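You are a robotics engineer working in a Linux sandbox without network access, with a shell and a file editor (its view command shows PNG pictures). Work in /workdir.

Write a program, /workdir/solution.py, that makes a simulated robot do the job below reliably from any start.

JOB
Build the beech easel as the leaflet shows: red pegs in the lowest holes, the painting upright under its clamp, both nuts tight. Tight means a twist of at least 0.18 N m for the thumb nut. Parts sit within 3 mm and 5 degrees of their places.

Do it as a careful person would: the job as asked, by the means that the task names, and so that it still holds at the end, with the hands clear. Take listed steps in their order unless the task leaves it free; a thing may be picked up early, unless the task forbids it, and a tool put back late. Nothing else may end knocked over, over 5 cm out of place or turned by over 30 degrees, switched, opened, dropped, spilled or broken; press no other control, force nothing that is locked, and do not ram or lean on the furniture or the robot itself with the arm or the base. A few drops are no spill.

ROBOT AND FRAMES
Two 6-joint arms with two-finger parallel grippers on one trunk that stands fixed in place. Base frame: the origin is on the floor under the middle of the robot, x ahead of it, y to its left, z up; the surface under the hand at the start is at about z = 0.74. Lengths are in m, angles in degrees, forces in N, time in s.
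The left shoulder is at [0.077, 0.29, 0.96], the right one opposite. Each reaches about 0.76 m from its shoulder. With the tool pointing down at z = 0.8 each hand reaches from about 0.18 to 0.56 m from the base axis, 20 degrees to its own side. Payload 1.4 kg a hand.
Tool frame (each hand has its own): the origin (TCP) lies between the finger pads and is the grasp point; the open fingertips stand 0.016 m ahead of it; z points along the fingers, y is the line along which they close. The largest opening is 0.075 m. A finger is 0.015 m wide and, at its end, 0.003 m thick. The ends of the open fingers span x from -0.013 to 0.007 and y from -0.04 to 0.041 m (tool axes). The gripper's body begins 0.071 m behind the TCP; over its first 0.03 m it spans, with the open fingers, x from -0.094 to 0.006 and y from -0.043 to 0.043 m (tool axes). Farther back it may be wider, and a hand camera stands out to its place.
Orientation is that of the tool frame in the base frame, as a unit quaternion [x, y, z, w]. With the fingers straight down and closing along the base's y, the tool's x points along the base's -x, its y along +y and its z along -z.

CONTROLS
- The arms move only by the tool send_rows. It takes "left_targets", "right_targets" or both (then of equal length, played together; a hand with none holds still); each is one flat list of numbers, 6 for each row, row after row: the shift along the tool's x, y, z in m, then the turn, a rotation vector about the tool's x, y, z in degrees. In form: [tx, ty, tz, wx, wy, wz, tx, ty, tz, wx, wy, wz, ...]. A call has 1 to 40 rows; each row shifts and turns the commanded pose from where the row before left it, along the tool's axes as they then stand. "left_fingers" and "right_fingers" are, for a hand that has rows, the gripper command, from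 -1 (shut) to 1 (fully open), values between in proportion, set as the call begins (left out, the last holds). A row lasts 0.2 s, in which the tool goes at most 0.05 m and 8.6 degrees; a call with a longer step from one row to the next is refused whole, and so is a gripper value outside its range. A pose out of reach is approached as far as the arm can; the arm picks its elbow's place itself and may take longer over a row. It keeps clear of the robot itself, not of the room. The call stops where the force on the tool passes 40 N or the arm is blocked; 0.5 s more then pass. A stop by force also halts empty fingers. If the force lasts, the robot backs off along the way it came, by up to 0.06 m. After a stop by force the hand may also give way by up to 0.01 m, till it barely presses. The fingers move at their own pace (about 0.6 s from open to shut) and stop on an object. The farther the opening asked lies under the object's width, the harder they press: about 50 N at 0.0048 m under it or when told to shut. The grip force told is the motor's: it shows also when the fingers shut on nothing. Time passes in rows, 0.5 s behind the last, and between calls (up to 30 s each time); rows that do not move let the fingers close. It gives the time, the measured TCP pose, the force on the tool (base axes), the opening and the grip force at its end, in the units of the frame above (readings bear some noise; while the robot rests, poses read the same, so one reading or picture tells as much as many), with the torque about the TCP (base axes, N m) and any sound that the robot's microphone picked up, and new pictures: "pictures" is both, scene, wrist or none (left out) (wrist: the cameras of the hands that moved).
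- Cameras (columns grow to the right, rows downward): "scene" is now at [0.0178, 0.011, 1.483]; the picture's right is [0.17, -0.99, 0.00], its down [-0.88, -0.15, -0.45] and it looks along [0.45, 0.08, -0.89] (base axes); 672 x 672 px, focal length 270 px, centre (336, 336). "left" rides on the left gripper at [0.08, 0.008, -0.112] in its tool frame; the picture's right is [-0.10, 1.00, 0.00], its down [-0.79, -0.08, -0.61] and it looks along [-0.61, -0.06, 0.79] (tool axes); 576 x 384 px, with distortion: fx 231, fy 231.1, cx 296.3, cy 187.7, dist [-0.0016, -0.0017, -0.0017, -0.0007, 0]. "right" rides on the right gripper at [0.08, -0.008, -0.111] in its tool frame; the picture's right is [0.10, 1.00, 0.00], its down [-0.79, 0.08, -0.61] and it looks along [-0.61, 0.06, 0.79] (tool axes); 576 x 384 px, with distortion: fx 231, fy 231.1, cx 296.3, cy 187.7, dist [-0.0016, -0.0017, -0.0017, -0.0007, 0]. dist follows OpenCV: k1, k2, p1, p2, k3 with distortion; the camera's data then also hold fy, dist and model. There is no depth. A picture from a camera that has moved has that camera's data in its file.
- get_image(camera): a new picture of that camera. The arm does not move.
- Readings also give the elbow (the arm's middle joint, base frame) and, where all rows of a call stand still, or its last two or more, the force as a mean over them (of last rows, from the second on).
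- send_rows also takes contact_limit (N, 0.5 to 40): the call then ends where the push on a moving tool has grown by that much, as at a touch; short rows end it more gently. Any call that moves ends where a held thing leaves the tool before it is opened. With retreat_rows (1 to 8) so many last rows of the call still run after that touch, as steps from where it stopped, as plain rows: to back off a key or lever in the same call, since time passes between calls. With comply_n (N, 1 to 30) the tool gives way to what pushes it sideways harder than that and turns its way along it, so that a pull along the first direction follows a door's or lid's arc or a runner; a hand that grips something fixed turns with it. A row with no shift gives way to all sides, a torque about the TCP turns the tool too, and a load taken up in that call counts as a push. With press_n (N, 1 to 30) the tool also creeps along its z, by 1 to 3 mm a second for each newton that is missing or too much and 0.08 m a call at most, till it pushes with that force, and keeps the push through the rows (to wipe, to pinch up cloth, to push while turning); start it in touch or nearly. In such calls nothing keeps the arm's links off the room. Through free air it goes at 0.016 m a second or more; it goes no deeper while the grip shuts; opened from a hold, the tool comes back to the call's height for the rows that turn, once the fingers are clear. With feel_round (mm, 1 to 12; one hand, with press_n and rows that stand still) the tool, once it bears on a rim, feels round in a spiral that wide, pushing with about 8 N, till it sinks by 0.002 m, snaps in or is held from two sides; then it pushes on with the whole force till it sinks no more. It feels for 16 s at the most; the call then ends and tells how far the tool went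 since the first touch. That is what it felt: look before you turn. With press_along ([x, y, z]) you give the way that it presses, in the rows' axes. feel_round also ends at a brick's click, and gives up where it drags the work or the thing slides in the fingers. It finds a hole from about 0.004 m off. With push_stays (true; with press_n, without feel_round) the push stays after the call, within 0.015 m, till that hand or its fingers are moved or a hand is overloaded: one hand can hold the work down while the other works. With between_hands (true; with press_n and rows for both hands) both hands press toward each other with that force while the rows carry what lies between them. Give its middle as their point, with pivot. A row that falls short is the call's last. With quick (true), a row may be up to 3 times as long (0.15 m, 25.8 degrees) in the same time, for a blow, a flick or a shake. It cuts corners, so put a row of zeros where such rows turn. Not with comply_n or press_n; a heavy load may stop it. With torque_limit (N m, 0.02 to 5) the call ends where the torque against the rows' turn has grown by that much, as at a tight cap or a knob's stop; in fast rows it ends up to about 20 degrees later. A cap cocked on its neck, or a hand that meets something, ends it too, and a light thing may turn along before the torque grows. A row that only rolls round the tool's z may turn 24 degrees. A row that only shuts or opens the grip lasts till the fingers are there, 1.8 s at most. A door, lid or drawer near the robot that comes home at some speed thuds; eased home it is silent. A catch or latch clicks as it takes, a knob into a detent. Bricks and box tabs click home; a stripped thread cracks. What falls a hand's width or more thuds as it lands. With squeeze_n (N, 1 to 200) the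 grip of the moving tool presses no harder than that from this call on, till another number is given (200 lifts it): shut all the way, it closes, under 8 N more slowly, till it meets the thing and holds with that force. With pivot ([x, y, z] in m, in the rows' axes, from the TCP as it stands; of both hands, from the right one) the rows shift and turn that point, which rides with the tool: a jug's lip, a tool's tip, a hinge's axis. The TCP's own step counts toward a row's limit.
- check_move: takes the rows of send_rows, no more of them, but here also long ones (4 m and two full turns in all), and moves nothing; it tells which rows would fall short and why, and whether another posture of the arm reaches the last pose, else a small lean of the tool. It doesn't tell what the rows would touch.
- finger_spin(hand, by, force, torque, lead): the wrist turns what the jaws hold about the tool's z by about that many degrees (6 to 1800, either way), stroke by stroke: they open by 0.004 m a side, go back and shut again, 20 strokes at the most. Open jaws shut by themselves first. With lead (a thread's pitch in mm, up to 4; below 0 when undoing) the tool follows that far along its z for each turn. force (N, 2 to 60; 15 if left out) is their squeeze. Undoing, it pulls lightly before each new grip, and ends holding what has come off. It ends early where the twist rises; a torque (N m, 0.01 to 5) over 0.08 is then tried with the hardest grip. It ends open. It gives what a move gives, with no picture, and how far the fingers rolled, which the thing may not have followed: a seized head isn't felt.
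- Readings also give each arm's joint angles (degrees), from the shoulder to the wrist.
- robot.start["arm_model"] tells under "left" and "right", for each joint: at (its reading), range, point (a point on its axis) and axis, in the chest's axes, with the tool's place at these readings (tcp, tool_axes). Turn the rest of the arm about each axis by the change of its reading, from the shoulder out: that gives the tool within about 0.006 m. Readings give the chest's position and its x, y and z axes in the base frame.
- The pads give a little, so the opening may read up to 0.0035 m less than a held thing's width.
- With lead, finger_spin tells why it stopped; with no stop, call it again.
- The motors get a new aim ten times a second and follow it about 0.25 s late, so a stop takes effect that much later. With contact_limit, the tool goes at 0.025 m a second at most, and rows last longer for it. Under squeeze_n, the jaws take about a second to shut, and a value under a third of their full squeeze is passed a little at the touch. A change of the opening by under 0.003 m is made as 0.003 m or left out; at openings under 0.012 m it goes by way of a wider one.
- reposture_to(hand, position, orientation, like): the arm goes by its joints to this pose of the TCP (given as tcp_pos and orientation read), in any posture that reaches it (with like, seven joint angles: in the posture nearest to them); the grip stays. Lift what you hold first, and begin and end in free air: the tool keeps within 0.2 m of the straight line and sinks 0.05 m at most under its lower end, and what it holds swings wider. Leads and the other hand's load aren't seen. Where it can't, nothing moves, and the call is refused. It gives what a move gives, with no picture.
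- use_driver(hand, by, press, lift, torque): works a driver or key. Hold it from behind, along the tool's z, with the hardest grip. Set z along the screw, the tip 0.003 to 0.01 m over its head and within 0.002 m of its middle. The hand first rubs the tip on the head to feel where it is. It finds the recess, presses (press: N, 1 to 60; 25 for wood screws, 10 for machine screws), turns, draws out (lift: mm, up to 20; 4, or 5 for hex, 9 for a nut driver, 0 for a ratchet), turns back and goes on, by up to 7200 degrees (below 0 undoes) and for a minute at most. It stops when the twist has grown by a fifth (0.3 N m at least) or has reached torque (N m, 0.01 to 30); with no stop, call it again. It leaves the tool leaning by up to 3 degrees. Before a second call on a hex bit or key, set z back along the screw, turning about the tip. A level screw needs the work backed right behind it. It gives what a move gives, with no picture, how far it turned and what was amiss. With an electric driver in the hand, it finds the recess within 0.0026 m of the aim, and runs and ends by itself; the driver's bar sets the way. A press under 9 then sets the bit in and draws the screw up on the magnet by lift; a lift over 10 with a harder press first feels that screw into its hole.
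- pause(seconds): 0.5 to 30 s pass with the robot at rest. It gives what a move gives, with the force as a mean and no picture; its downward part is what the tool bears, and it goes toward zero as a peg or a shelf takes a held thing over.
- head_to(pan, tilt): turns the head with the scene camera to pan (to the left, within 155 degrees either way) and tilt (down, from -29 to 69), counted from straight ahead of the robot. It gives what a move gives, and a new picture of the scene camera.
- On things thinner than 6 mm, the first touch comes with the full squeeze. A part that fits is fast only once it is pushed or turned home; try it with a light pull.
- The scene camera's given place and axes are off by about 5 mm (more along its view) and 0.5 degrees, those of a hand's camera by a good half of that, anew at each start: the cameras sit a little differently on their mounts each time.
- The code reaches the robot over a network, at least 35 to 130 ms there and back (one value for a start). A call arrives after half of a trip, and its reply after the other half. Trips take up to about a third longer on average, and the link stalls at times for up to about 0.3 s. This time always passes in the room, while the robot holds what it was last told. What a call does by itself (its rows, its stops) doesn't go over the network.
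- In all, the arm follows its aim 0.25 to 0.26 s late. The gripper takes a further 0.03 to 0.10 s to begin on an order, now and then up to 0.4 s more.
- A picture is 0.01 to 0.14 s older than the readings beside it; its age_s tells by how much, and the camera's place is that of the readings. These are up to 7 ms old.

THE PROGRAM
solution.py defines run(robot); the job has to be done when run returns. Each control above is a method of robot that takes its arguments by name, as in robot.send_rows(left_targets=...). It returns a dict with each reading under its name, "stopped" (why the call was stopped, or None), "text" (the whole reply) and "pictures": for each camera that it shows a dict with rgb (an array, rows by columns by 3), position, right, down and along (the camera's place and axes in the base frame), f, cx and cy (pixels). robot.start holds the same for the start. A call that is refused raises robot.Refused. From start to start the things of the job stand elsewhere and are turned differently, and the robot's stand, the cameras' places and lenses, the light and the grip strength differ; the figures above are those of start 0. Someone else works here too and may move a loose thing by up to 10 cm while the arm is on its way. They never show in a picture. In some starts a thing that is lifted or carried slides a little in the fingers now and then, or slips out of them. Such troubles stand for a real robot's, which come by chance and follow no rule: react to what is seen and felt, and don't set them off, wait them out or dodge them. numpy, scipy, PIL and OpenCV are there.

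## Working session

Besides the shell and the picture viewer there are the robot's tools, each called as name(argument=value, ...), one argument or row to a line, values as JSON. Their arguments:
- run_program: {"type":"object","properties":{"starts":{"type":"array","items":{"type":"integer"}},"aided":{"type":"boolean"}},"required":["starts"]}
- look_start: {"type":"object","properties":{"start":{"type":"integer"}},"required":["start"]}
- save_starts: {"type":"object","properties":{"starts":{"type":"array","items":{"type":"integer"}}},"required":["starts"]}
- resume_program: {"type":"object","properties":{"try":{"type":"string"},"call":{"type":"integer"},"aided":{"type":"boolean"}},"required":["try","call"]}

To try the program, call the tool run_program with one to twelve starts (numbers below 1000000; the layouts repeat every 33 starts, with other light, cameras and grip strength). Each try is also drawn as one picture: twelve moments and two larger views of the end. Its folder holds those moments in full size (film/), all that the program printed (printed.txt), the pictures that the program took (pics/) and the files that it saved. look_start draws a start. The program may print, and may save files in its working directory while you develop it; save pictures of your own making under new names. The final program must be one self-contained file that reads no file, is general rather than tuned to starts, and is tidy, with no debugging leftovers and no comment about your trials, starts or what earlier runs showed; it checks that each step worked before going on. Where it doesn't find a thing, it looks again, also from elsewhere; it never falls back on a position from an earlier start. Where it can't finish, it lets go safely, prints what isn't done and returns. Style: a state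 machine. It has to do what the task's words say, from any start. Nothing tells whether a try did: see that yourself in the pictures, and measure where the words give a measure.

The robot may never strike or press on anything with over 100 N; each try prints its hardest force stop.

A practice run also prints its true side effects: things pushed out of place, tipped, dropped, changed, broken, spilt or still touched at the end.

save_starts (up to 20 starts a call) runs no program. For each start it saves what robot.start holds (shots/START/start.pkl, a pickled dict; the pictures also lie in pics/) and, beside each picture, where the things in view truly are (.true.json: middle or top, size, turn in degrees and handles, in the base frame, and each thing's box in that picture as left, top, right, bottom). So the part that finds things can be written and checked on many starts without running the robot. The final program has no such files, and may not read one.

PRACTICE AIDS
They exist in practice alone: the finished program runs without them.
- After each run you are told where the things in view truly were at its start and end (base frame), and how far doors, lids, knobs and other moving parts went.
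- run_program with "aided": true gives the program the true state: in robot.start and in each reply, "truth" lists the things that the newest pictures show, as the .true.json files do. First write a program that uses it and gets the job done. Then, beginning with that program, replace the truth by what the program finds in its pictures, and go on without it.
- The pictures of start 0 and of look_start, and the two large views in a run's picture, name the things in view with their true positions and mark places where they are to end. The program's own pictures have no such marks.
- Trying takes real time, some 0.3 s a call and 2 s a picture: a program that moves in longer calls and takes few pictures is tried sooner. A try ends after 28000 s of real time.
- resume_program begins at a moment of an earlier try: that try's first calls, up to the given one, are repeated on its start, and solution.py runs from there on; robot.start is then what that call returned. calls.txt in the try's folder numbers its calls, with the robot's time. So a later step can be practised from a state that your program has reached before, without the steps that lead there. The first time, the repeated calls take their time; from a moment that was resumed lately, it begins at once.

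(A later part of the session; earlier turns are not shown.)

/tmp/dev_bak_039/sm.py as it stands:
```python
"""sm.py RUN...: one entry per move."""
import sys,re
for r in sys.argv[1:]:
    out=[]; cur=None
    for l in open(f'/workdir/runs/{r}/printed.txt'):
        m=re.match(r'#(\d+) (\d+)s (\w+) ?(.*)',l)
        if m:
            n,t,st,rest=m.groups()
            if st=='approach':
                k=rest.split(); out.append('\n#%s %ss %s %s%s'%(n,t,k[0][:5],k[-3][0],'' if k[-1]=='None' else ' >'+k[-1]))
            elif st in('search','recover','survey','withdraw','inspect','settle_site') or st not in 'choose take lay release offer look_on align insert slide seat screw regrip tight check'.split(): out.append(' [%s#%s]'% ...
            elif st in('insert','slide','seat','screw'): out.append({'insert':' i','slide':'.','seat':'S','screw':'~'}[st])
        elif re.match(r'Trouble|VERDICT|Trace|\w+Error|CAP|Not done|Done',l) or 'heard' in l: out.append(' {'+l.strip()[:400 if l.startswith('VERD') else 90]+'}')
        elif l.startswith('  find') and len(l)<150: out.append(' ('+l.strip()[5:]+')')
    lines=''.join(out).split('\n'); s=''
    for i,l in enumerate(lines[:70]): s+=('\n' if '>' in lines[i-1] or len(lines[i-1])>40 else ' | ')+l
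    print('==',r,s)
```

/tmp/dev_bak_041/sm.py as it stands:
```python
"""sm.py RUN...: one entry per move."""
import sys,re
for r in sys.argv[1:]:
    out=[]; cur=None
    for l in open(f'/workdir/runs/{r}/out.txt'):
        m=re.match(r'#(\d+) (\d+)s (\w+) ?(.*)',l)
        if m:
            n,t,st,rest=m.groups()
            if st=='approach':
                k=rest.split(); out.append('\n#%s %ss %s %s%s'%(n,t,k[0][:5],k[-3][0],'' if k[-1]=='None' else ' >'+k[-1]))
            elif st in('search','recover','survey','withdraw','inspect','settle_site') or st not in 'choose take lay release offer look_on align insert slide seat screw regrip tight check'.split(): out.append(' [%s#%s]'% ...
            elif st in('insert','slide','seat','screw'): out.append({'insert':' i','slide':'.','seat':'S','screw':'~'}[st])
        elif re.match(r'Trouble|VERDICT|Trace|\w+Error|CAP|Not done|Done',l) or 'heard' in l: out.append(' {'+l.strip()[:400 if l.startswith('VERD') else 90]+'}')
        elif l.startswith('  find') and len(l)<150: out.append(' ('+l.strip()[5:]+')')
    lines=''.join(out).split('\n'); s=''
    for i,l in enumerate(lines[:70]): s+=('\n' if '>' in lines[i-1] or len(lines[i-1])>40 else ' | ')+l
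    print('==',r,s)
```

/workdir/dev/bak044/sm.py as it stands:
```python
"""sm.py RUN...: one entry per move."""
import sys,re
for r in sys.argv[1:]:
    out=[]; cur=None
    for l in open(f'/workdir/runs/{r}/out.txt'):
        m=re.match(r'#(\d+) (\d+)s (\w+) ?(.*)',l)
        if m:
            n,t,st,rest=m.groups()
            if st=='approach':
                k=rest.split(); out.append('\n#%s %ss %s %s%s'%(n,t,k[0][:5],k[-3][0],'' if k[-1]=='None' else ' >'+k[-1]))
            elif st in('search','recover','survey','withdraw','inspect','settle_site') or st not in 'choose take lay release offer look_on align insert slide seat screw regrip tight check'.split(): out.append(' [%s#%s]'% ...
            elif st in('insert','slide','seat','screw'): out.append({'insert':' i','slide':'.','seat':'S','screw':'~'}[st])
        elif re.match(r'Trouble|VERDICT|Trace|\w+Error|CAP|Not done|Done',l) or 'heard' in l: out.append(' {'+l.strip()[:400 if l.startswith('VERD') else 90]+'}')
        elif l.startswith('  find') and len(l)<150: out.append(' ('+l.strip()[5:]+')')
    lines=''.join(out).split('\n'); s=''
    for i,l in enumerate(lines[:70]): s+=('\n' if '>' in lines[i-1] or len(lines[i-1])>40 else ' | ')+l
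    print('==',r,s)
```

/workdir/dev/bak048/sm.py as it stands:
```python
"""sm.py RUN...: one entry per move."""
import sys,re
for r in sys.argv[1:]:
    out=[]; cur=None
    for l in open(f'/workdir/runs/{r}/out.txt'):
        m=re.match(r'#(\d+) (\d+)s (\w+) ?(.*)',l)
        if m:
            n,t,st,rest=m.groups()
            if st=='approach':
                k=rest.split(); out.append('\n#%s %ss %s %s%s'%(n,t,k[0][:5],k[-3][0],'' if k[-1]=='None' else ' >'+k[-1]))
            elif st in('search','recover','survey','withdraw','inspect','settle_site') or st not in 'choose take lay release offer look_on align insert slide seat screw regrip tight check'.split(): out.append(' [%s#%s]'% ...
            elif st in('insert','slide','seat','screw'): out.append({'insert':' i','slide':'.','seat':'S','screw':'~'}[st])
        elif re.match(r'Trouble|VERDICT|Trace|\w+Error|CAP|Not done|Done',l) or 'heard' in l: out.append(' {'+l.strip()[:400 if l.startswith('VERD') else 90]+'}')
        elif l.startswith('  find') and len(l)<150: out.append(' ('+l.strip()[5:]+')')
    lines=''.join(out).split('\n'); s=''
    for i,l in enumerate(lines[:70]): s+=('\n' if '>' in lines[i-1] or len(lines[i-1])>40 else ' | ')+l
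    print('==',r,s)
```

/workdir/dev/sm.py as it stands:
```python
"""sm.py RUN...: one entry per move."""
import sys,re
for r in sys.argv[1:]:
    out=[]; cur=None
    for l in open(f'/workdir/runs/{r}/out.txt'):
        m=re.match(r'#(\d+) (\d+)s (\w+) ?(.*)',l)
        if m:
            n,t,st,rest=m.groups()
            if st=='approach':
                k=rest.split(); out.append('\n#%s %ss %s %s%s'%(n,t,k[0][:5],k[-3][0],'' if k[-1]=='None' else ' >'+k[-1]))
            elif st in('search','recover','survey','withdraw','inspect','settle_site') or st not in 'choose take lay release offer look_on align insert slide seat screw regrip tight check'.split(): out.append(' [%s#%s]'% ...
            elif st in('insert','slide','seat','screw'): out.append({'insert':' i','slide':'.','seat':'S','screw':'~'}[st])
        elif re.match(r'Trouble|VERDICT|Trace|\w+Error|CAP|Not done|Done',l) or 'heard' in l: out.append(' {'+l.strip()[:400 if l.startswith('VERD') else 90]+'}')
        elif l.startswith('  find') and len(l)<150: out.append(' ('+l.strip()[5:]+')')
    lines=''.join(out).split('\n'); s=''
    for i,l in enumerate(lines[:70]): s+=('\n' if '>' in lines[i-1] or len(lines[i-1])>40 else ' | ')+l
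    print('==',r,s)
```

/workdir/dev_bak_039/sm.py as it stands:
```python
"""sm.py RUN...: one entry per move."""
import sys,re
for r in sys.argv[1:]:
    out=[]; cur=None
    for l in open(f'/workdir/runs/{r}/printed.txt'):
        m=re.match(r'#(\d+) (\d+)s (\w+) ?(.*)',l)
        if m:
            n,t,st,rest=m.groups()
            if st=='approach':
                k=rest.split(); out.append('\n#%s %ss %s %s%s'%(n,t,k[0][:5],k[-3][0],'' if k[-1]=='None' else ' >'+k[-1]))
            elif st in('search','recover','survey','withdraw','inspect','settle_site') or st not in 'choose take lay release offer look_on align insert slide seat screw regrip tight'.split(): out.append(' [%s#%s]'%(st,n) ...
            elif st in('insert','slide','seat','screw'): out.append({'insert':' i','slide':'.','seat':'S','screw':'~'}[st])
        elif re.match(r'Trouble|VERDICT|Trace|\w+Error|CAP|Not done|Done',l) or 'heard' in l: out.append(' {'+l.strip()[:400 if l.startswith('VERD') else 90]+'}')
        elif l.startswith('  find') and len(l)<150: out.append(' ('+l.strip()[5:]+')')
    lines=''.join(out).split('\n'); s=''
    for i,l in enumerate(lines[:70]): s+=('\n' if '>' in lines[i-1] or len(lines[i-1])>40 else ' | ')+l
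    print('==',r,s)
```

run_program(
  starts=[33,37,38,45,46,47,48,50,51,53,54,56],
  aided=true,
)

```text
start 33: the program ran to its end; ended at 3061 s after 1201 calls; force stops 0; side effects: none; picture: runs/048_start33/film.png
truly, at the start (base frame, m): easel sill middle [0.465, -0.088, 0.754], turned 79.0 degrees; easel foot middle [0.364, 0.382, 0.754], turned -140.0 degrees; easel foot middle [0.373, -0.097, 0.754], turned -171.0 degrees; dipper rail middle [0.264, -0.058, 0.754], turned -69.0 degrees; dipper cup middle [0.3, -0.282, 0.757], turned -91.0 degrees; easel upright middle [0.495, 0.245, 0.752], turned -91.0 degrees; ledge peg middle [0.3, 0.157, 0.748], turned -100.0 degrees; easel upright middle [0.496, 0.285, 0.752], turned -90.0 degrees; ledge peg middle [0.343, 0.198, 0.748], turned -107.0 degrees; easel ledge middle [0.613, -0.152, 0.751], turned 174.0 degrees; small canvas painting middle [0.595, 0.383, 0.79], turned -51.0 degrees; canvas clamp middle [0.425, -0.281, 0.751], turned -1.0 degrees; head rail middle [0.471, 0.126, 0.746], turned 130.0 degrees; thumb nut middle [0.552, -0.073, 0.749], turned -55.0 degrees; thumb nut middle [0.545, -0.253, 0.749], turned -137.0 degrees
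truly, at the end (base frame, m): easel sill middle [0.497, -0.202, 0.754], turned -48.0 degrees; easel foot middle [0.495, -0.279, 0.754], turned -48.0 degrees; easel foot middle [0.42, -0.196, 0.754], turned -48.0 degrees; dipper rail middle [0.396, -0.294, 0.757], turned -48.0 degrees; dipper cup middle [0.389, -0.3, 0.772], turned 39.0 degrees; easel upright middle [0.433, -0.185, 0.868], turned -47.0 degrees; easel upright middle [0.507, -0.267, 0.868], turned -48.0 degrees; easel ledge middle [0.462, -0.233, 0.809], turned -48.0 degrees; small canvas painting middle [0.454, -0.242, 0.863], turned -48.0 degrees; canvas clamp middle [0.463, -0.233, 0.918], turned -48.0 degrees; head rail middle [0.47, -0.226, 0.974], turned -47.0 degrees; thumb nut middle [0.507, -0.267, 0.989], turned -69.0 degrees; thumb nut middle [0.433, -0.185, 0.989], turned 28.0 degrees
Trouble: the left arm stopped: stopped in row 5 (left hand): the held thing left the tool; the commanded pose is now the measured one.
Trouble: the right arm stopped: stopped in row 8 (right hand): the held thing left the tool; the commanded pose is now the measured one.
Trouble: the left arm stopped: stopped in row 8 (left hand): the arm was blocked (hand on something outside); the commanded pose is now the measured one.
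Trouble: the left arm stopped: stopped in row 7 (left hand): the arm was blocked (hand on something outside); the commanded pose is now the measured one.
Trouble: the left arm stopped: stopped in row 7 (left hand): the arm was blocked (hand on something outside); the commanded pose is now the measured one.
Not done: peg (may not be pushed home).
WALL 4446 cpu 425 {'call': 2430, 'pic': 1273}
VERDICT foot 0,0,0 | foot 0,0,0 | dipp 1,1,0 t3 | cup 1,0,0 t3 | upri 1,0,-1 | upri -1,0,-1 | ledg 0,0,0 t2 | pain 1,-1,-1 t2 | clam 0,0,0 t3 | head 0,0,0 | nut -1,0,-1 | nut 1,0,-1

start 37: the program ran to its end; ended at 1380 s after 561 calls; force stops 0; side effects: none; picture: runs/048_start37/film.png
truly, at the start (base frame, m): easel sill middle [0.597, -0.085, 0.754], turned -110.0 degrees; easel foot middle [0.503, 0.067, 0.754], turned 100.0 degrees; easel foot middle [0.45, -0.229, 0.754], turned -124.0 degrees; dipper rail middle [0.303, -0.104, 0.754], turned -87.0 degrees; dipper cup middle [0.255, -0.224, 0.757], turned -88.0 degrees; easel upright middle [0.496, 0.135, 0.752], turned -93.0 degrees; ledge peg middle [0.302, 0.033, 0.748], turned -101.0 degrees; easel upright middle [0.53, 0.19, 0.752], turned -86.0 degrees; ledge peg middle [0.382, 0.057, 0.748], turned -86.0 degrees; easel ledge middle [0.582, -0.339, 0.751], turned 178.0 degrees; small canvas painting middle [0.549, 0.259, 0.79], turned -6.0 degrees; canvas clamp middle [0.44, -0.085, 0.751], turned -29.0 degrees; head rail middle [0.322, 0.274, 0.746], turned 110.0 degrees; thumb nut middle [0.386, -0.398, 0.749], turned 50.0 degrees; thumb nut middle [0.325, -0.365, 0.749], turned -4.0 degrees
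truly, at the end (base frame, m): easel sill middle [0.473, -0.154, 0.754], turned 156.0 degrees; easel foot middle [0.503, -0.225, 0.754], turned -24.0 degrees; easel foot middle [0.4, -0.18, 0.754], turned -25.0 degrees; dipper rail middle [0.417, -0.279, 0.758], turned -24.0 degrees; dipper cup middle [0.255, -0.224, 0.757], turned -88.0 degrees; easel upright middle [0.407, -0.164, 0.868], turned -25.0 degrees; ledge peg middle [0.404, -0.173, 0.79], turned -27.0 degrees; easel upright middle [0.51, -0.209, 0.868], turned -23.0 degrees; ledge peg middle [0.359, -0.051, 0.748], turned 120.0 degrees; easel ledge middle [0.582, -0.339, 0.751], turned 178.0 degrees; small canvas painting middle [0.549, 0.259, 0.79], turned -6.0 degrees; canvas clamp middle [0.309, -0.5, 0.751], turned -99.0 degrees; head rail middle [0.322, 0.274, 0.746], turned 110.0 degrees; thumb nut middle [0.386, -0.398, 0.749], turned 50.0 degrees; thumb nut middle [0.325, -0.365, 0.749], turned -4.0 degrees
Trouble: no way to take the peg.
Trouble: no way to take the peg.
Trouble: no way to take the peg.
Trouble: no way to take the peg.
Trouble: no way to take the peg.
Trouble: no way to take the peg.
WALL 2095 cpu 209 {'call': 1011, 'pic': 598}
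VERDICT foot 0,1,0 | foot 0,0,0 | dipp 0,1,1 | upri 0,0,-1 | peg 1,0,0 | upri 0,1,-1

start 38: the program ran to its end; ended at 3095 s after 1252 calls; force stops 0; side effects: none; picture: runs/048_start38/film.png
truly, at the start (base frame, m): easel sill middle [0.407, -0.035, 0.754], turned 49.0 degrees; easel foot middle [0.387, 0.123, 0.754], turned -102.0 degrees; easel foot middle [0.558, 0.078, 0.754], turned -27.0 degrees; dipper rail middle [0.276, -0.018, 0.754], turned -94.0 degrees; dipper cup middle [0.353, -0.294, 0.757], turned -133.0 degrees; easel upright middle [0.468, 0.191, 0.752], turned -88.0 degrees; ledge peg middle [0.296, 0.23, 0.748], turned -74.0 degrees; easel upright middle [0.53, 0.232, 0.752], turned -90.0 degrees; ledge peg middle [0.261, 0.162, 0.748], turned -92.0 degrees; easel ledge middle [0.525, -0.239, 0.751], turned 19.0 degrees; small canvas painting middle [0.341, 0.348, 0.79], turned -8.0 degrees; canvas clamp middle [0.47, -0.402, 0.751], turned 25.0 degrees; head rail middle [0.563, 0.315, 0.746], turned 1.0 degrees; thumb nut middle [0.526, -0.101, 0.749], turned 2.0 degrees; thumb nut middle [0.383, -0.159, 0.749], turned -32.0 degrees
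truly, at the end (base frame, m): easel sill middle [0.473, -0.16, 0.754], turned -42.0 degrees; easel foot middle [0.396, -0.162, 0.754], turned -42.0 degrees; easel foot middle [0.48, -0.236, 0.754], turned -42.0 degrees; dipper rail middle [0.382, -0.262, 0.757], turned -42.0 degrees; dipper cup middle [0.377, -0.268, 0.772], turned 4.0 degrees; easel upright middle [0.407, -0.15, 0.868], turned -42.0 degrees; easel upright middle [0.491, -0.224, 0.868], turned -44.0 degrees; easel ledge middle [0.442, -0.194, 0.809], turned -41.0 degrees; small canvas painting middle [0.434, -0.201, 0.863], turned -42.0 degrees; canvas clamp middle [0.442, -0.194, 0.918], turned -41.0 degrees; head rail middle [0.449, -0.186, 0.974], turned -41.0 degrees; thumb nut middle [0.491, -0.224, 0.989], turned 42.0 degrees; thumb nut middle [0.407, -0.15, 0.989], turned 21.0 degrees
Trouble: the dipper rail does not go in.
Done: the easel is built.
WALL 4731 cpu 461 {'call': 2539, 'pic': 1387}
VERDICT foot 0,0,0 | foot 0,2,0 | dipp 1,1,0 t3 | cup 1,1,0 t3 | upri 0,0,-1 | upri 0,1,-1 | ledg 0,0,0 | pain -2,2,-1 | clam 0,0,0 | head 0,1,0 | nut 0,1,-1 | nut 0,0,-1

start 45: the program ran to its end; ended at 1901 s after 724 calls; force stops 0; side effects: none; picture: runs/048_start45/film.png
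truly, at the start (base frame, m): easel sill middle [0.561, 0.025, 0.754], turned -37.0 degrees; easel foot middle [0.378, 0.017, 0.754], turned -54.0 degrees; easel foot middle [0.428, -0.22, 0.754], turned -90.0 degrees; dipper rail middle [0.419, -0.146, 0.754], turned 170.0 degrees; dipper cup middle [0.274, -0.268, 0.757], turned -63.0 degrees; easel upright middle [0.498, 0.136, 0.752], turned -90.0 degrees; ledge peg middle [0.253, 0.092, 0.748], turned -69.0 degrees; easel upright middle [0.464, 0.175, 0.752], turned -92.0 degrees; ledge peg middle [0.279, 0.147, 0.748], turned -127.0 degrees; easel ledge middle [0.498, -0.301, 0.751], turned -14.0 degrees; small canvas painting middle [0.546, 0.339, 0.79], turned -13.0 degrees; canvas clamp middle [0.291, -0.421, 0.751], turned 155.0 degrees; head rail middle [0.393, 0.275, 0.746], turned -177.0 degrees; thumb nut middle [0.217, -0.261, 0.749], turned -99.0 degrees; thumb nut middle [0.556, -0.126, 0.749], turned 72.0 degrees
truly, at the end (base frame, m): easel sill middle [0.603, -0.244, 0.754], turned -38.0 degrees; easel foot middle [0.215, -0.424, 0.754], turned 94.0 degrees; easel foot middle [0.746, -0.682, 0.754], turned -71.0 degrees; dipper rail middle [0.304, -0.473, 0.756], turned 95.0 degrees; dipper cup middle [0.274, -0.268, 0.757], turned -63.0 degrees; easel upright middle [0.203, -0.528, 0.862], turned 95.0 degrees; easel upright middle [0.192, -0.416, 0.878], turned 94.0 degrees; ledge peg middle [0.661, -0.337, 0.748], turned 27.0 degrees; easel ledge middle [0.212, -0.478, 0.792], turned 95.0 degrees; small canvas painting middle [0.223, -0.406, 0.835], turned 93.0 degrees; canvas clamp middle [0.206, -0.468, 0.906], turned 95.0 degrees; head rail middle [0.423, -0.205, 0.746], turned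 139.0 degrees; thumb nut middle [0.217, -0.261, 0.749], turned -99.0 degrees; thumb nut middle [0.599, -0.106, 0.754], turned 104.0 degrees
Trouble: no way to take the head rail.
Trouble: no way to take the head rail.
Trouble: no way to take the head rail.
Trouble: no way to take the head rail.
Trouble: no way to take the head rail.
Trouble: no way to take the head rail.
WALL 2979 cpu 352 {'call': 1362, 'pic': 939}
VERDICT

start 46: the program ran to its end; ended at 2283 s after 862 calls; force stops 1, the hardest at 40 N; side effects: none; picture: runs/048_start46/film.png
truly, at the start (base frame, m): easel sill middle [0.472, -0.164, 0.754], turned -1.0 degrees; easel foot middle [0.574, 0.042, 0.754], turned -90.0 degrees; easel foot middle [0.57, -0.034, 0.754], turned -107.0 degrees; dipper rail middle [0.321, -0.046, 0.754], turned 85.0 degrees; dipper cup middle [0.527, -0.285, 0.757], turned 164.0 degrees; easel upright middle [0.511, 0.13, 0.752], turned -83.0 degrees; ledge peg middle [0.342, 0.07, 0.748], turned -75.0 degrees; easel upright middle [0.486, 0.2, 0.752], turned -91.0 degrees; ledge peg middle [0.282, 0.128, 0.748], turned -73.0 degrees; easel ledge middle [0.358, -0.26, 0.751], turned 166.0 degrees; small canvas painting middle [0.537, 0.305, 0.79], turned -21.0 degrees; canvas clamp middle [0.643, -0.469, 0.751], turned 17.0 degrees; head rail middle [0.499, 0.242, 0.746], turned -2.0 degrees; thumb nut middle [0.282, -0.177, 0.749], turned 119.0 degrees; thumb nut middle [0.455, -0.056, 0.749], turned -89.0 degrees
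truly, at the end (base frame, m): easel sill middle [0.551, 0.093, 0.754], turned 106.0 degrees; easel foot middle [0.486, 0.147, 0.824], turned 91.0 degrees; easel foot middle [0.505, 0.04, 0.824], turned 96.0 degrees; dipper rail middle [0.27, -0.047, 0.751], turned 34.0 degrees; dipper cup middle [0.547, -0.334, 0.757], turned -15.0 degrees; easel upright middle [0.398, 0.029, 0.777], turned 97.0 degrees; easel upright middle [0.372, 0.145, 0.776], turned 91.0 degrees; ledge peg middle [0.444, -0.166, 0.748], turned 112.0 degrees; easel ledge middle [0.446, 0.09, 0.803], turned 92.0 degrees; small canvas painting middle [0.334, 0.105, 0.778], turned 106.0 degrees; canvas clamp middle [0.643, -0.469, 0.751], turned 17.0 degrees; head rail middle [0.499, 0.242, 0.746], turned -2.0 degrees; thumb nut middle [0.282, -0.177, 0.749], turned 119.0 degrees; thumb nut middle [0.419, 0.0, 0.749], turned -30.0 degrees
Trouble: the right arm stopped: stopped in row 20 (right hand): the force on the tool passed its limit at 40 N (the readings are from after the stop); the commanded pose is now the measured one.
Trouble: the right arm cannot reach there.
Trouble: the painting does not go in.
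Trouble: the right arm stopped: out of reach.
Trouble: the painting is not to be seen.
Trouble: the painting is not to be seen.
WALL 3821 cpu 473 {'call': 1879, 'pic': 1126}
VERDICT

start 47: the program ran to its end; ended at 978 s after 372 calls; force stops 0; side effects: ea post1 is still touched; picture: runs/048_start47/film.png
truly, at the start (base frame, m): easel sill middle [0.606, -0.098, 0.754], turned 32.0 degrees; easel foot middle [0.619, 0.054, 0.754], turned 63.0 degrees; easel foot middle [0.468, 0.021, 0.754], turned 3.0 degrees; dipper rail middle [0.311, -0.01, 0.754], turned -78.0 degrees; dipper cup middle [0.349, -0.26, 0.757], turned 177.0 degrees; easel upright middle [0.481, 0.19, 0.752], turned -89.0 degrees; ledge peg middle [0.412, 0.068, 0.748], turned -124.0 degrees; easel upright middle [0.522, 0.241, 0.752], turned -89.0 degrees; ledge peg middle [0.43, 0.144, 0.748], turned -75.0 degrees; easel ledge middle [0.494, -0.255, 0.751], turned -2.0 degrees; small canvas painting middle [0.428, 0.377, 0.79], turned -43.0 degrees; canvas clamp middle [0.518, -0.396, 0.751], turned -135.0 degrees; head rail middle [0.591, 0.315, 0.746], turned -169.0 degrees; thumb nut middle [0.298, -0.161, 0.749], turned -90.0 degrees; thumb nut middle [0.411, -0.102, 0.749], turned -2.0 degrees
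truly, at the end (base frame, m): easel sill middle [0.451, -0.184, 0.754], turned -40.0 degrees; easel foot middle [0.46, -0.26, 0.754], turned -40.0 degrees; easel foot middle [0.374, -0.188, 0.754], turned -40.0 degrees; dipper rail middle [0.363, -0.288, 0.757], turned -40.0 degrees; dipper cup middle [0.294, -0.355, 0.757], turned 176.0 degrees; easel upright middle [0.385, -0.175, 0.868], turned -41.0 degrees; ledge peg middle [0.412, 0.068, 0.748], turned -124.0 degrees; easel upright middle [0.369, 0.028, 0.749], turned 77.0 degrees; ledge peg middle [0.43, 0.144, 0.748], turned -75.0 degrees; easel ledge middle [0.396, -0.481, 0.751], turned -60.0 degrees; small canvas painting middle [0.428, 0.377, 0.79], turned -43.0 degrees; canvas clamp middle [0.518, -0.396, 0.751], turned -135.0 degrees; head rail middle [0.591, 0.315, 0.746], turned -169.0 degrees; thumb nut middle [0.298, -0.161, 0.749], turned -90.0 degrees; thumb nut middle [0.397, -0.038, 0.749], turned 163.0 degrees; leaflet middle [0.819, -0.02, 0.873], turned -90.0 degrees
Trouble: the upright is not rightly between the fingers.
Trouble: the upright is not rightly between the fingers.
Trouble: the upright is not rightly between the fingers.
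Trouble: the upright is not rightly between the fingers.
Trouble: the upright is not rightly between the fingers.
Trouble: the upright is not rightly between the fingers.
WALL 1345 cpu 189 {'call': 475, 'pic': 402}
VERDICT foot 0,1,0 | foot 0,1,0 | dipp -1,1,0 t2 | upri 0,1,-1

start 48: the program ran to its end; ended at 2751 s after 1051 calls; force stops 0; side effects: none; picture: runs/048_start48/film.png
truly, at the start (base frame, m): easel sill middle [0.521, -0.013, 0.754], turned 170.0 degrees; easel foot middle [0.544, -0.145, 0.754], turned -48.0 degrees; easel foot middle [0.429, -0.189, 0.754], turned 0.0 degrees; dipper rail middle [0.322, -0.197, 0.754], turned -87.0 degrees; dipper cup middle [0.41, -0.406, 0.757], turned 100.0 degrees; easel upright middle [0.44, 0.069, 0.752], turned -79.0 degrees; ledge peg middle [0.238, 0.041, 0.748], turned -100.0 degrees; easel upright middle [0.428, 0.137, 0.752], turned -87.0 degrees; ledge peg middle [0.264, 0.117, 0.748], turned -104.0 degrees; easel ledge middle [0.288, -0.44, 0.751], turned -69.0 degrees; small canvas painting middle [0.402, 0.302, 0.79], turned -6.0 degrees; canvas clamp middle [0.523, -0.381, 0.751], turned -122.0 degrees; head rail middle [0.475, 0.212, 0.746], turned 20.0 degrees; thumb nut middle [0.287, -0.016, 0.749], turned 128.0 degrees; thumb nut middle [0.397, -0.499, 0.749], turned 114.0 degrees
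truly, at the end (base frame, m): easel sill middle [0.475, -0.191, 0.754], turned 157.0 degrees; easel foot middle [0.403, -0.218, 0.754], turned -22.0 degrees; easel foot middle [0.506, -0.262, 0.754], turned -22.0 degrees; dipper rail middle [0.422, -0.317, 0.758], turned -23.0 degrees; dipper cup middle [0.404, -0.408, 0.757], turned 98.0 degrees; easel upright middle [0.41, -0.203, 0.869], turned -23.0 degrees; easel upright middle [0.513, -0.247, 0.868], turned -23.0 degrees; ledge peg middle [0.509, -0.257, 0.789], turned -20.0 degrees; easel ledge middle [0.457, -0.234, 0.809], turned -23.0 degrees; small canvas painting middle [0.452, -0.244, 0.863], turned -23.0 degrees; canvas clamp middle [0.458, -0.234, 0.918], turned -23.0 degrees; head rail middle [0.462, -0.225, 0.974], turned -23.0 degrees; thumb nut middle [0.409, -0.204, 0.989], turned -103.0 degrees; thumb nut middle [0.38, -0.349, 0.757], turned -101.0 degrees; brush tin middle [0.784, -0.659, 0.838], turned -90.0 degrees; leaflet middle [0.767, -0.145, 0.873], turned -89.0 degrees
Trouble: the right arm cannot reach there.
Trouble: the right arm cannot reach there.
Trouble: the right arm cannot reach there.
Trouble: the right arm cannot reach there.
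Trouble: the nut is not on its stud.
Trouble: the right arm stopped: stopped in row 11 (right hand): the held thing left the tool; the commanded pose is now the measured one.
WALL 4136 cpu 475 {'call': 2036, 'pic': 1282}
VERDICT foot 0,0,0 | foot 0,0,0 | dipp 0,1,1 | upri 1,0,1 | upri 1,0,-1 | peg 1,-2,-1 | ledg 0,0,0 | pain 0,0,-1 | clam 1,0,0 t2 | head 1,0,0 | nut 0,-1,-1

start 50: the program ran to its end; ended at 3567 s after 1293 calls; force stops 0; side effects: none; picture: runs/048_start50/film.png
truly, at the start (base frame, m): easel sill middle [0.509, 0.05, 0.754], turned 23.0 degrees; easel foot middle [0.667, -0.053, 0.754], turned -176.0 degrees; easel foot middle [0.532, -0.166, 0.754], turned 86.0 degrees; dipper rail middle [0.462, -0.09, 0.754], turned -175.0 degrees; dipper cup middle [0.426, -0.26, 0.757], turned -149.0 degrees; easel upright middle [0.558, 0.161, 0.752], turned -107.0 degrees; ledge peg middle [0.357, 0.106, 0.748], turned -97.0 degrees; easel upright middle [0.553, 0.266, 0.752], turned -96.0 degrees; ledge peg middle [0.394, 0.264, 0.748], turned -82.0 degrees; easel ledge middle [0.555, -0.245, 0.751], turned 0.0 degrees; small canvas painting middle [0.691, 0.378, 0.79], turned -14.0 degrees; canvas clamp middle [0.568, -0.399, 0.751], turned 1.0 degrees; head rail middle [0.443, 0.398, 0.746], turned 125.0 degrees; thumb nut middle [0.444, -0.379, 0.749], turned -43.0 degrees; thumb nut middle [0.337, -0.078, 0.749], turned -137.0 degrees
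truly, at the end (base frame, m): easel sill middle [0.464, -0.169, 0.754], turned -36.0 degrees; easel foot middle [0.477, -0.244, 0.754], turned -37.0 degrees; easel foot middle [0.387, -0.178, 0.754], turned -37.0 degrees; dipper rail middle [0.382, -0.278, 0.758], turned -36.0 degrees; dipper cup middle [0.774, -0.325, 0.756], turned 118.0 degrees; easel upright middle [0.487, -0.23, 0.868], turned -38.0 degrees; easel upright middle [0.397, -0.165, 0.868], turned -36.0 degrees; easel ledge middle [0.436, -0.205, 0.809], turned -36.0 degrees; small canvas painting middle [0.428, -0.215, 0.863], turned -36.0 degrees; canvas clamp middle [0.436, -0.205, 0.918], turned -36.0 degrees; head rail middle [0.443, -0.198, 0.974], turned 143.0 degrees; thumb nut middle [0.397, -0.165, 0.989], turned 56.0 degrees; thumb nut middle [0.487, -0.23, 0.989], turned -49.0 degrees
Trouble: the right arm stopped: stopped in row 5 (right hand): the held thing left the tool; the commanded pose is now the measured one.
Trouble: the right arm stopped: stopped in row 10 (right hand): the held thing left the tool; the commanded pose is now the measured one.
Trouble: the left arm stopped: stopped in row 5 (left hand): the held thing left the tool; the commanded pose is now the measured one.
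Trouble: the right arm stopped: stopped in row 12 (right hand): the held thing left the tool; the commanded pose is now the measured one.
Trouble: the cup is not to be seen.
Trouble: the cup is not to be seen.
WALL 4915 cpu 506 {'call': 2491, 'pic': 1574}
VERDICT foot -1,0,0 | foot -1,1,0 | dipp -2,1,1 | upri -2,0,-1 | upri -1,0,-1 | ledg -1,1,0 | pain -2,0,-1 | clam -1,1,0 | head 0,0,0 | nut -1,0,-1 | nut -2,0,-1

start 51: the program ran to its end; ended at 3285 s after 1345 calls; force stops 0; side effects: none; picture: runs/048_start51/film.png
truly, at the start (base frame, m): easel sill middle [0.38, -0.153, 0.754], turned -85.0 degrees; easel foot middle [0.567, 0.23, 0.754], turned 103.0 degrees; easel foot middle [0.322, -0.442, 0.754], turned 73.0 degrees; dipper rail middle [0.461, 0.022, 0.754], turned 179.0 degrees; dipper cup middle [0.258, -0.215, 0.757], turned 142.0 degrees; easel upright middle [0.499, 0.102, 0.752], turned -92.0 degrees; ledge peg middle [0.236, -0.006, 0.748], turned -93.0 degrees; easel upright middle [0.466, 0.151, 0.752], turned -87.0 degrees; ledge peg middle [0.374, 0.219, 0.748], turned -123.0 degrees; easel ledge middle [0.553, -0.291, 0.751], turned 22.0 degrees; small canvas painting middle [0.407, 0.323, 0.79], turned -61.0 degrees; canvas clamp middle [0.529, -0.089, 0.751], turned 24.0 degrees; head rail middle [0.262, 0.272, 0.746], turned 67.0 degrees; thumb nut middle [0.287, -0.154, 0.749], turned 153.0 degrees; thumb nut middle [0.315, 0.005, 0.749], turned -93.0 degrees
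truly, at the end (base frame, m): easel sill middle [0.498, -0.123, 0.754], turned 141.0 degrees; easel foot middle [0.509, -0.2, 0.754], turned -39.0 degrees; easel foot middle [0.421, -0.13, 0.754], turned -38.0 degrees; dipper rail middle [0.413, -0.23, 0.757], turned -39.0 degrees; dipper cup middle [0.408, -0.238, 0.772], turned 118.0 degrees; easel upright middle [0.431, -0.116, 0.868], turned -38.0 degrees; ledge peg middle [0.425, -0.124, 0.79], turned -41.0 degrees; easel upright middle [0.52, -0.187, 0.868], turned -39.0 degrees; easel ledge middle [0.469, -0.16, 0.809], turned -39.0 degrees; small canvas painting middle [0.461, -0.169, 0.863], turned -40.0 degrees; canvas clamp middle [0.469, -0.16, 0.918], turned -39.0 degrees; head rail middle [0.476, -0.152, 0.974], turned -39.0 degrees; thumb nut middle [0.431, -0.116, 0.989], turned 174.0 degrees; thumb nut middle [0.52, -0.187, 0.989], turned -6.0 degrees
Done: the easel is built.
WALL 5086 cpu 506 {'call': 2737, 'pic': 1517}
VERDICT foot 1,0,0 | foot 1,-1,0 | dipp 1,1,0 t3 | cup 2,0,0 t3 | upri 0,0,-1 | peg 0,-1,0 | upri 1,0,-1 | ledg 1,-1,0 | pain 0,-1,-1 | clam 1,-1,0 t3 | head 1,0,0 | nut 0,0,-1 | nut 1,0,-1

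start 53: the program ran to its end; ended at 2780 s after 1138 calls; force stops 0; side effects: none; picture: runs/048_start53/film.png
truly, at the start (base frame, m): easel sill middle [0.525, -0.054, 0.754], turned -99.0 degrees; easel foot middle [0.441, -0.102, 0.754], turned 12.0 degrees; easel foot middle [0.381, -0.22, 0.754], turned -88.0 degrees; dipper rail middle [0.3, -0.034, 0.754], turned 44.0 degrees; dipper cup middle [0.285, -0.417, 0.757], turned 71.0 degrees; easel upright middle [0.425, 0.111, 0.752], turned -105.0 degrees; ledge peg middle [0.262, 0.08, 0.748], turned -70.0 degrees; easel upright middle [0.397, 0.193, 0.752], turned -87.0 degrees; ledge peg middle [0.224, 0.137, 0.748], turned -76.0 degrees; easel ledge middle [0.424, -0.309, 0.751], turned -10.0 degrees; small canvas painting middle [0.394, 0.303, 0.79], turned -17.0 degrees; canvas clamp middle [0.464, -0.406, 0.751], turned -3.0 degrees; head rail middle [0.434, 0.241, 0.746], turned 3.0 degrees; thumb nut middle [0.59, -0.202, 0.749], turned 50.0 degrees; thumb nut middle [0.267, -0.274, 0.749], turned -33.0 degrees
truly, at the end (base frame, m): easel sill middle [0.472, -0.175, 0.754], turned 148.0 degrees; easel foot middle [0.49, -0.25, 0.754], turned -33.0 degrees; easel foot middle [0.396, -0.19, 0.754], turned -33.0 degrees; dipper rail middle [0.398, -0.29, 0.757], turned -32.0 degrees; dipper cup middle [0.394, -0.297, 0.772], turned 39.0 degrees; easel upright middle [0.406, -0.176, 0.868], turned -33.0 degrees; easel upright middle [0.499, -0.235, 0.868], turned -34.0 degrees; ledge peg middle [0.4, -0.184, 0.79], turned -36.0 degrees; easel ledge middle [0.447, -0.214, 0.809], turned -33.0 degrees; small canvas painting middle [0.441, -0.223, 0.863], turned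 -32.0 degrees; canvas clamp middle [0.447, -0.214, 0.918], turned -33.0 degrees; head rail middle [0.453, -0.205, 0.974], turned 148.0 degrees; thumb nut middle [0.499, -0.235, 0.989], turned 96.0 degrees; thumb nut middle [0.406, -0.176, 0.989], turned 141.0 degrees
Done: the easel is built.
WALL 4252 cpu 422 {'call': 2337, 'pic': 1170}
VERDICT foot -1,-1,0 | foot -1,0,0 | dipp -2,1,0 t3 | cup -1,1,0 t3 | upri 1,0,-1 | upri -1,0,-1 | peg 0,0,0 | ledg -1,0,0 | pain -1,1,-1 | clam -1,0,0 t2 | head 0,1,0 | nut -1,0,-1 | nut 1,0,-1

start 54: the program ran to its end; ended at 2833 s after 1116 calls; force stops 0; side effects: none; picture: runs/048_start54/film.png
truly, at the start (base frame, m): easel sill middle [0.525, -0.05, 0.754], turned 97.0 degrees; easel foot middle [0.538, 0.108, 0.754], turned -100.0 degrees; easel foot middle [0.626, -0.145, 0.754], turned 174.0 degrees; dipper rail middle [0.383, -0.077, 0.754], turned 170.0 degrees; dipper cup middle [0.439, 0.016, 0.757], turned 102.0 degrees; easel upright middle [0.571, 0.174, 0.752], turned -89.0 degrees; ledge peg middle [0.333, 0.025, 0.748], turned -81.0 degrees; easel upright middle [0.572, 0.232, 0.752], turned -91.0 degrees; ledge peg middle [0.354, 0.268, 0.748], turned -100.0 degrees; easel ledge middle [0.413, -0.246, 0.751], turned 102.0 degrees; small canvas painting middle [0.614, 0.368, 0.79], turned -16.0 degrees; canvas clamp middle [0.552, -0.439, 0.751], turned -171.0 degrees; head rail middle [0.546, 0.285, 0.746], turned -4.0 degrees; thumb nut middle [0.289, -0.204, 0.749], turned -56.0 degrees; thumb nut middle [0.516, -0.301, 0.749], turned -130.0 degrees
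truly, at the end (base frame, m): easel sill middle [0.47, -0.163, 0.754], turned 139.0 degrees; easel foot middle [0.392, -0.166, 0.754], turned -42.0 degrees; easel foot middle [0.477, -0.239, 0.754], turned -42.0 degrees; dipper rail middle [0.379, -0.265, 0.758], turned -41.0 degrees; dipper cup middle [0.374, -0.271, 0.772], turned 165.0 degrees; easel upright middle [0.404, -0.153, 0.868], turned -42.0 degrees; easel upright middle [0.488, -0.226, 0.868], turned -43.0 degrees; ledge peg middle [0.397, -0.16, 0.79], turned -45.0 degrees; easel ledge middle [0.439, -0.197, 0.809], turned -41.0 degrees; small canvas painting middle [0.432, -0.205, 0.863], turned -42.0 degrees; canvas clamp middle [0.439, -0.197, 0.918], turned -41.0 degrees; head rail middle [0.446, -0.189, 0.974], turned -41.0 degrees; thumb nut middle [0.404, -0.153, 0.989], turned 69.0 degrees; thumb nut middle [0.488, -0.226, 0.989], turned -51.0 degrees
Done: the easel is built.
WALL 4276 cpu 444 {'call': 2289, 'pic': 1224}
VERDICT foot -1,0,0 | foot -1,1,0 | dipp -2,1,1 | cup -2,1,0 | upri 0,1,-1 | upri -1,1,-1 | peg -1,0,0 | ledg -1,0,0 | pain -1,1,-1 | clam -1,0,0 | head -1,1,0 | nut 0,1,-1 | nut -1,1,-1

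start 56: the program ran to its end; ended at 3256 s after 1307 calls; force stops 0; side effects: none; picture: runs/048_start56/film.png
truly, at the start (base frame, m): easel sill middle [0.555, 0.108, 0.754], turned 12.0 degrees; easel foot middle [0.552, 0.184, 0.754], turned -93.0 degrees; easel foot middle [0.662, -0.348, 0.754], turned 111.0 degrees; dipper rail middle [0.381, 0.053, 0.754], turned 105.0 degrees; dipper cup middle [0.546, -0.19, 0.757], turned -83.0 degrees; easel upright middle [0.542, 0.24, 0.752], turned -87.0 degrees; ledge peg middle [0.386, 0.176, 0.748], turned -111.0 degrees; easel upright middle [0.55, 0.288, 0.752], turned -94.0 degrees; ledge peg middle [0.356, 0.216, 0.748], turned -97.0 degrees; easel ledge middle [0.56, -0.082, 0.751], turned 148.0 degrees; small canvas painting middle [0.559, 0.425, 0.79], turned -22.0 degrees; canvas clamp middle [0.661, -0.255, 0.751], turned -180.0 degrees; head rail middle [0.449, 0.354, 0.746], turned -2.0 degrees; thumb nut middle [0.394, -0.169, 0.749], turned -53.0 degrees; thumb nut middle [0.432, -0.226, 0.749], turned -36.0 degrees
truly, at the end (base frame, m): easel sill middle [0.472, -0.149, 0.754], turned -34.0 degrees; easel foot middle [0.489, -0.224, 0.754], turned -35.0 degrees; easel foot middle [0.395, -0.162, 0.754], turned -35.0 degrees; dipper rail middle [0.394, -0.262, 0.758], turned -34.0 degrees; dipper cup middle [0.39, -0.268, 0.773], turned 48.0 degrees; easel upright middle [0.406, -0.148, 0.868], turned -35.0 degrees; ledge peg middle [0.399, -0.156, 0.789], turned -38.0 degrees; easel upright middle [0.498, -0.21, 0.868], turned -37.0 degrees; easel ledge middle [0.446, -0.187, 0.809], turned -34.0 degrees; small canvas painting middle [0.446, -0.199, 0.863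], turned -34.0 degrees; canvas clamp middle [0.446, -0.187, 0.918], turned -34.0 degrees; head rail middle [0.453, -0.179, 0.974], turned -34.0 degrees; thumb nut middle [0.405, -0.148, 0.989], turned 89.0 degrees; thumb nut middle [0.498, -0.21, 0.989], turned -132.0 degrees
Trouble: the left arm stopped: stopped in row 5 (left hand): the held thing left the tool; the commanded pose is now the measured one.
Trouble: the right arm stopped: stopped in row 8 (right hand): the held thing left the tool; the commanded pose is now the measured one.
Done: the easel is built.
WALL 4908 cpu 484 {'call': 2744, 'pic': 1359}
VERDICT foot 0,1,0 | foot -1,-1,0 | dipp -1,0,1 | cup -1,1,1 | upri 1,0,-1 | peg -1,-1,-1 | upri 0,0,-1 | ledg 0,0,0 | pain 6,2,-1 | clam 0,0,0 | head 1,1,0 | nut 0,0,-1 | nut 0,0,-1
```

```bash
cd /workdir; python3 dev/sm.py 048_start45 048_start46 | cut -c1-220
```

```text
== 048_start45 
 [survey#0] (scene foot:0.96@[ 0.42 -0.22] up[0 0 1] upri:0.94@[0.49 0.14] up[ 0 -1  0] peg:0.97@[0.25 0.1 ] up[0 0 1] nut:0.97@[ 0.21 -0.26] up[0 0 1]) [settle_site#5]
#5 14s foot r | #16 75s dippe r (right dipp:0.88@[ 0.49 -0.18] up[0 0 1])
#18 85s dippe r | #29 115s ledge r | #41 152s sill l >0
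#54 195s foot r >0 i i.S
#98 284s foot r >1 i i i i [withdraw#160] i i.S
#191 441s dippe r >0 i i i.S [drag#246]
#254 566s uprig l | #269 614s uprig r >0 i [withdraw#295] i.S
#319 732s uprig l | #331 766s uprig r >1 i.S
#366 863s peg r | #381 909s peg r >1 i.S
#418 1009s peg l | #429 1034s peg l >0 i [withdraw#457] i.S
#484 1169s ledge r >0 i i.........S
#540 1296s paint l | #552 1332s paint r >0 (right pain:0.96@[0.34 0.11] up[0 0 1])
#556 1356s paint l (left pain:0.95@[0.36 0.14] up[0 0 1])
#557 1362s paint l | #572 1410s paint r >0 (right pain:0.97@[0.35 0.11] up[0 0 1])
#575 1432s paint l (left pain:0.97@[0.36 0.14] up[0 0 1])
#587 1473s paint r >0 i.S
#617 1554s clamp r >0 i i...S [tend#655] {#660 heard: thud} [poke#662]
#669 1705s head l | #681 1739s head r >0 i.S {#705 heard: thud} [retake#707] {Trouble: the head rail is not rightly between the fingers.} [recover#710] [recheck#714] [search#715] (scene head:0.87@[ 0.75 -0.68] up[0 1 0] 
== 048_start46 
 [survey#0] (scene foot:0.97@[0.57 0.04] up[0 0 1] upri:0.93@[0.51 0.13] up[ 0 -1  0] peg:0.97@[0.34 0.07] up[0 0 1] nut:0.98@[ 0.28 -0.18] up[0 0 1]) [settle_site#5]
#5 13s ledge r (right ledg:LOST) [search#7] (scene ledg:0.98@[ 0.42 -0.23] up[0 0 1] cup:LOST) (scene cup:0.70@[ 0.52 -0.28] up[0 0 1])
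#9 59s ledge r | #24 99s cup r {Trouble: the right arm stopped: stopped in row 5 (right hand): the held thing left the too} [recover#31] [search#33] (scene cup:0.86@[ 0.53 -0.29] up[0 1 0])
#35 126s cup r | #36 134s sill r >0
#47 160s cup r | #59 195s foot r >0 i i.S
#99 287s foot r >1 i i.S
#139 386s dippe r >0 i i i i [withdraw#218] i [withdraw#232] i [withdraw#246] i [withdraw#259] i [withdraw#276] i i i.S [drag#325]
#333 696s uprig l | #348 741s uprig r >0 {Trouble: the right arm stopped: stopped in row 20 (right hand): the force on the tool pass} [recover#359] [put_down#362]
#368 812s uprig r >0 i.S
#401 900s uprig l | #417 944s uprig r >1 i [withdraw#445] i [withdraw#462] i.S
#487 1109s peg l >0 i.S
#525 1205s peg l | #538 1242s peg r >1 i [withdraw#569] i.S [let_go#594] {Trouble: the right arm cannot reach there.} [recover#596] [search#601]
#603 1414s ledge r >0 i i.........S
#662 1546s paint l | #674 1584s paint r >0 (right pain:0.96@[0.33 0.12] up[0 0 1]) i [withdraw#697] i [withdraw#714] i [withdraw#732] i [withdraw#749] i [withdraw#767] i [withdraw#784] {Trouble: the painting does not go 
```

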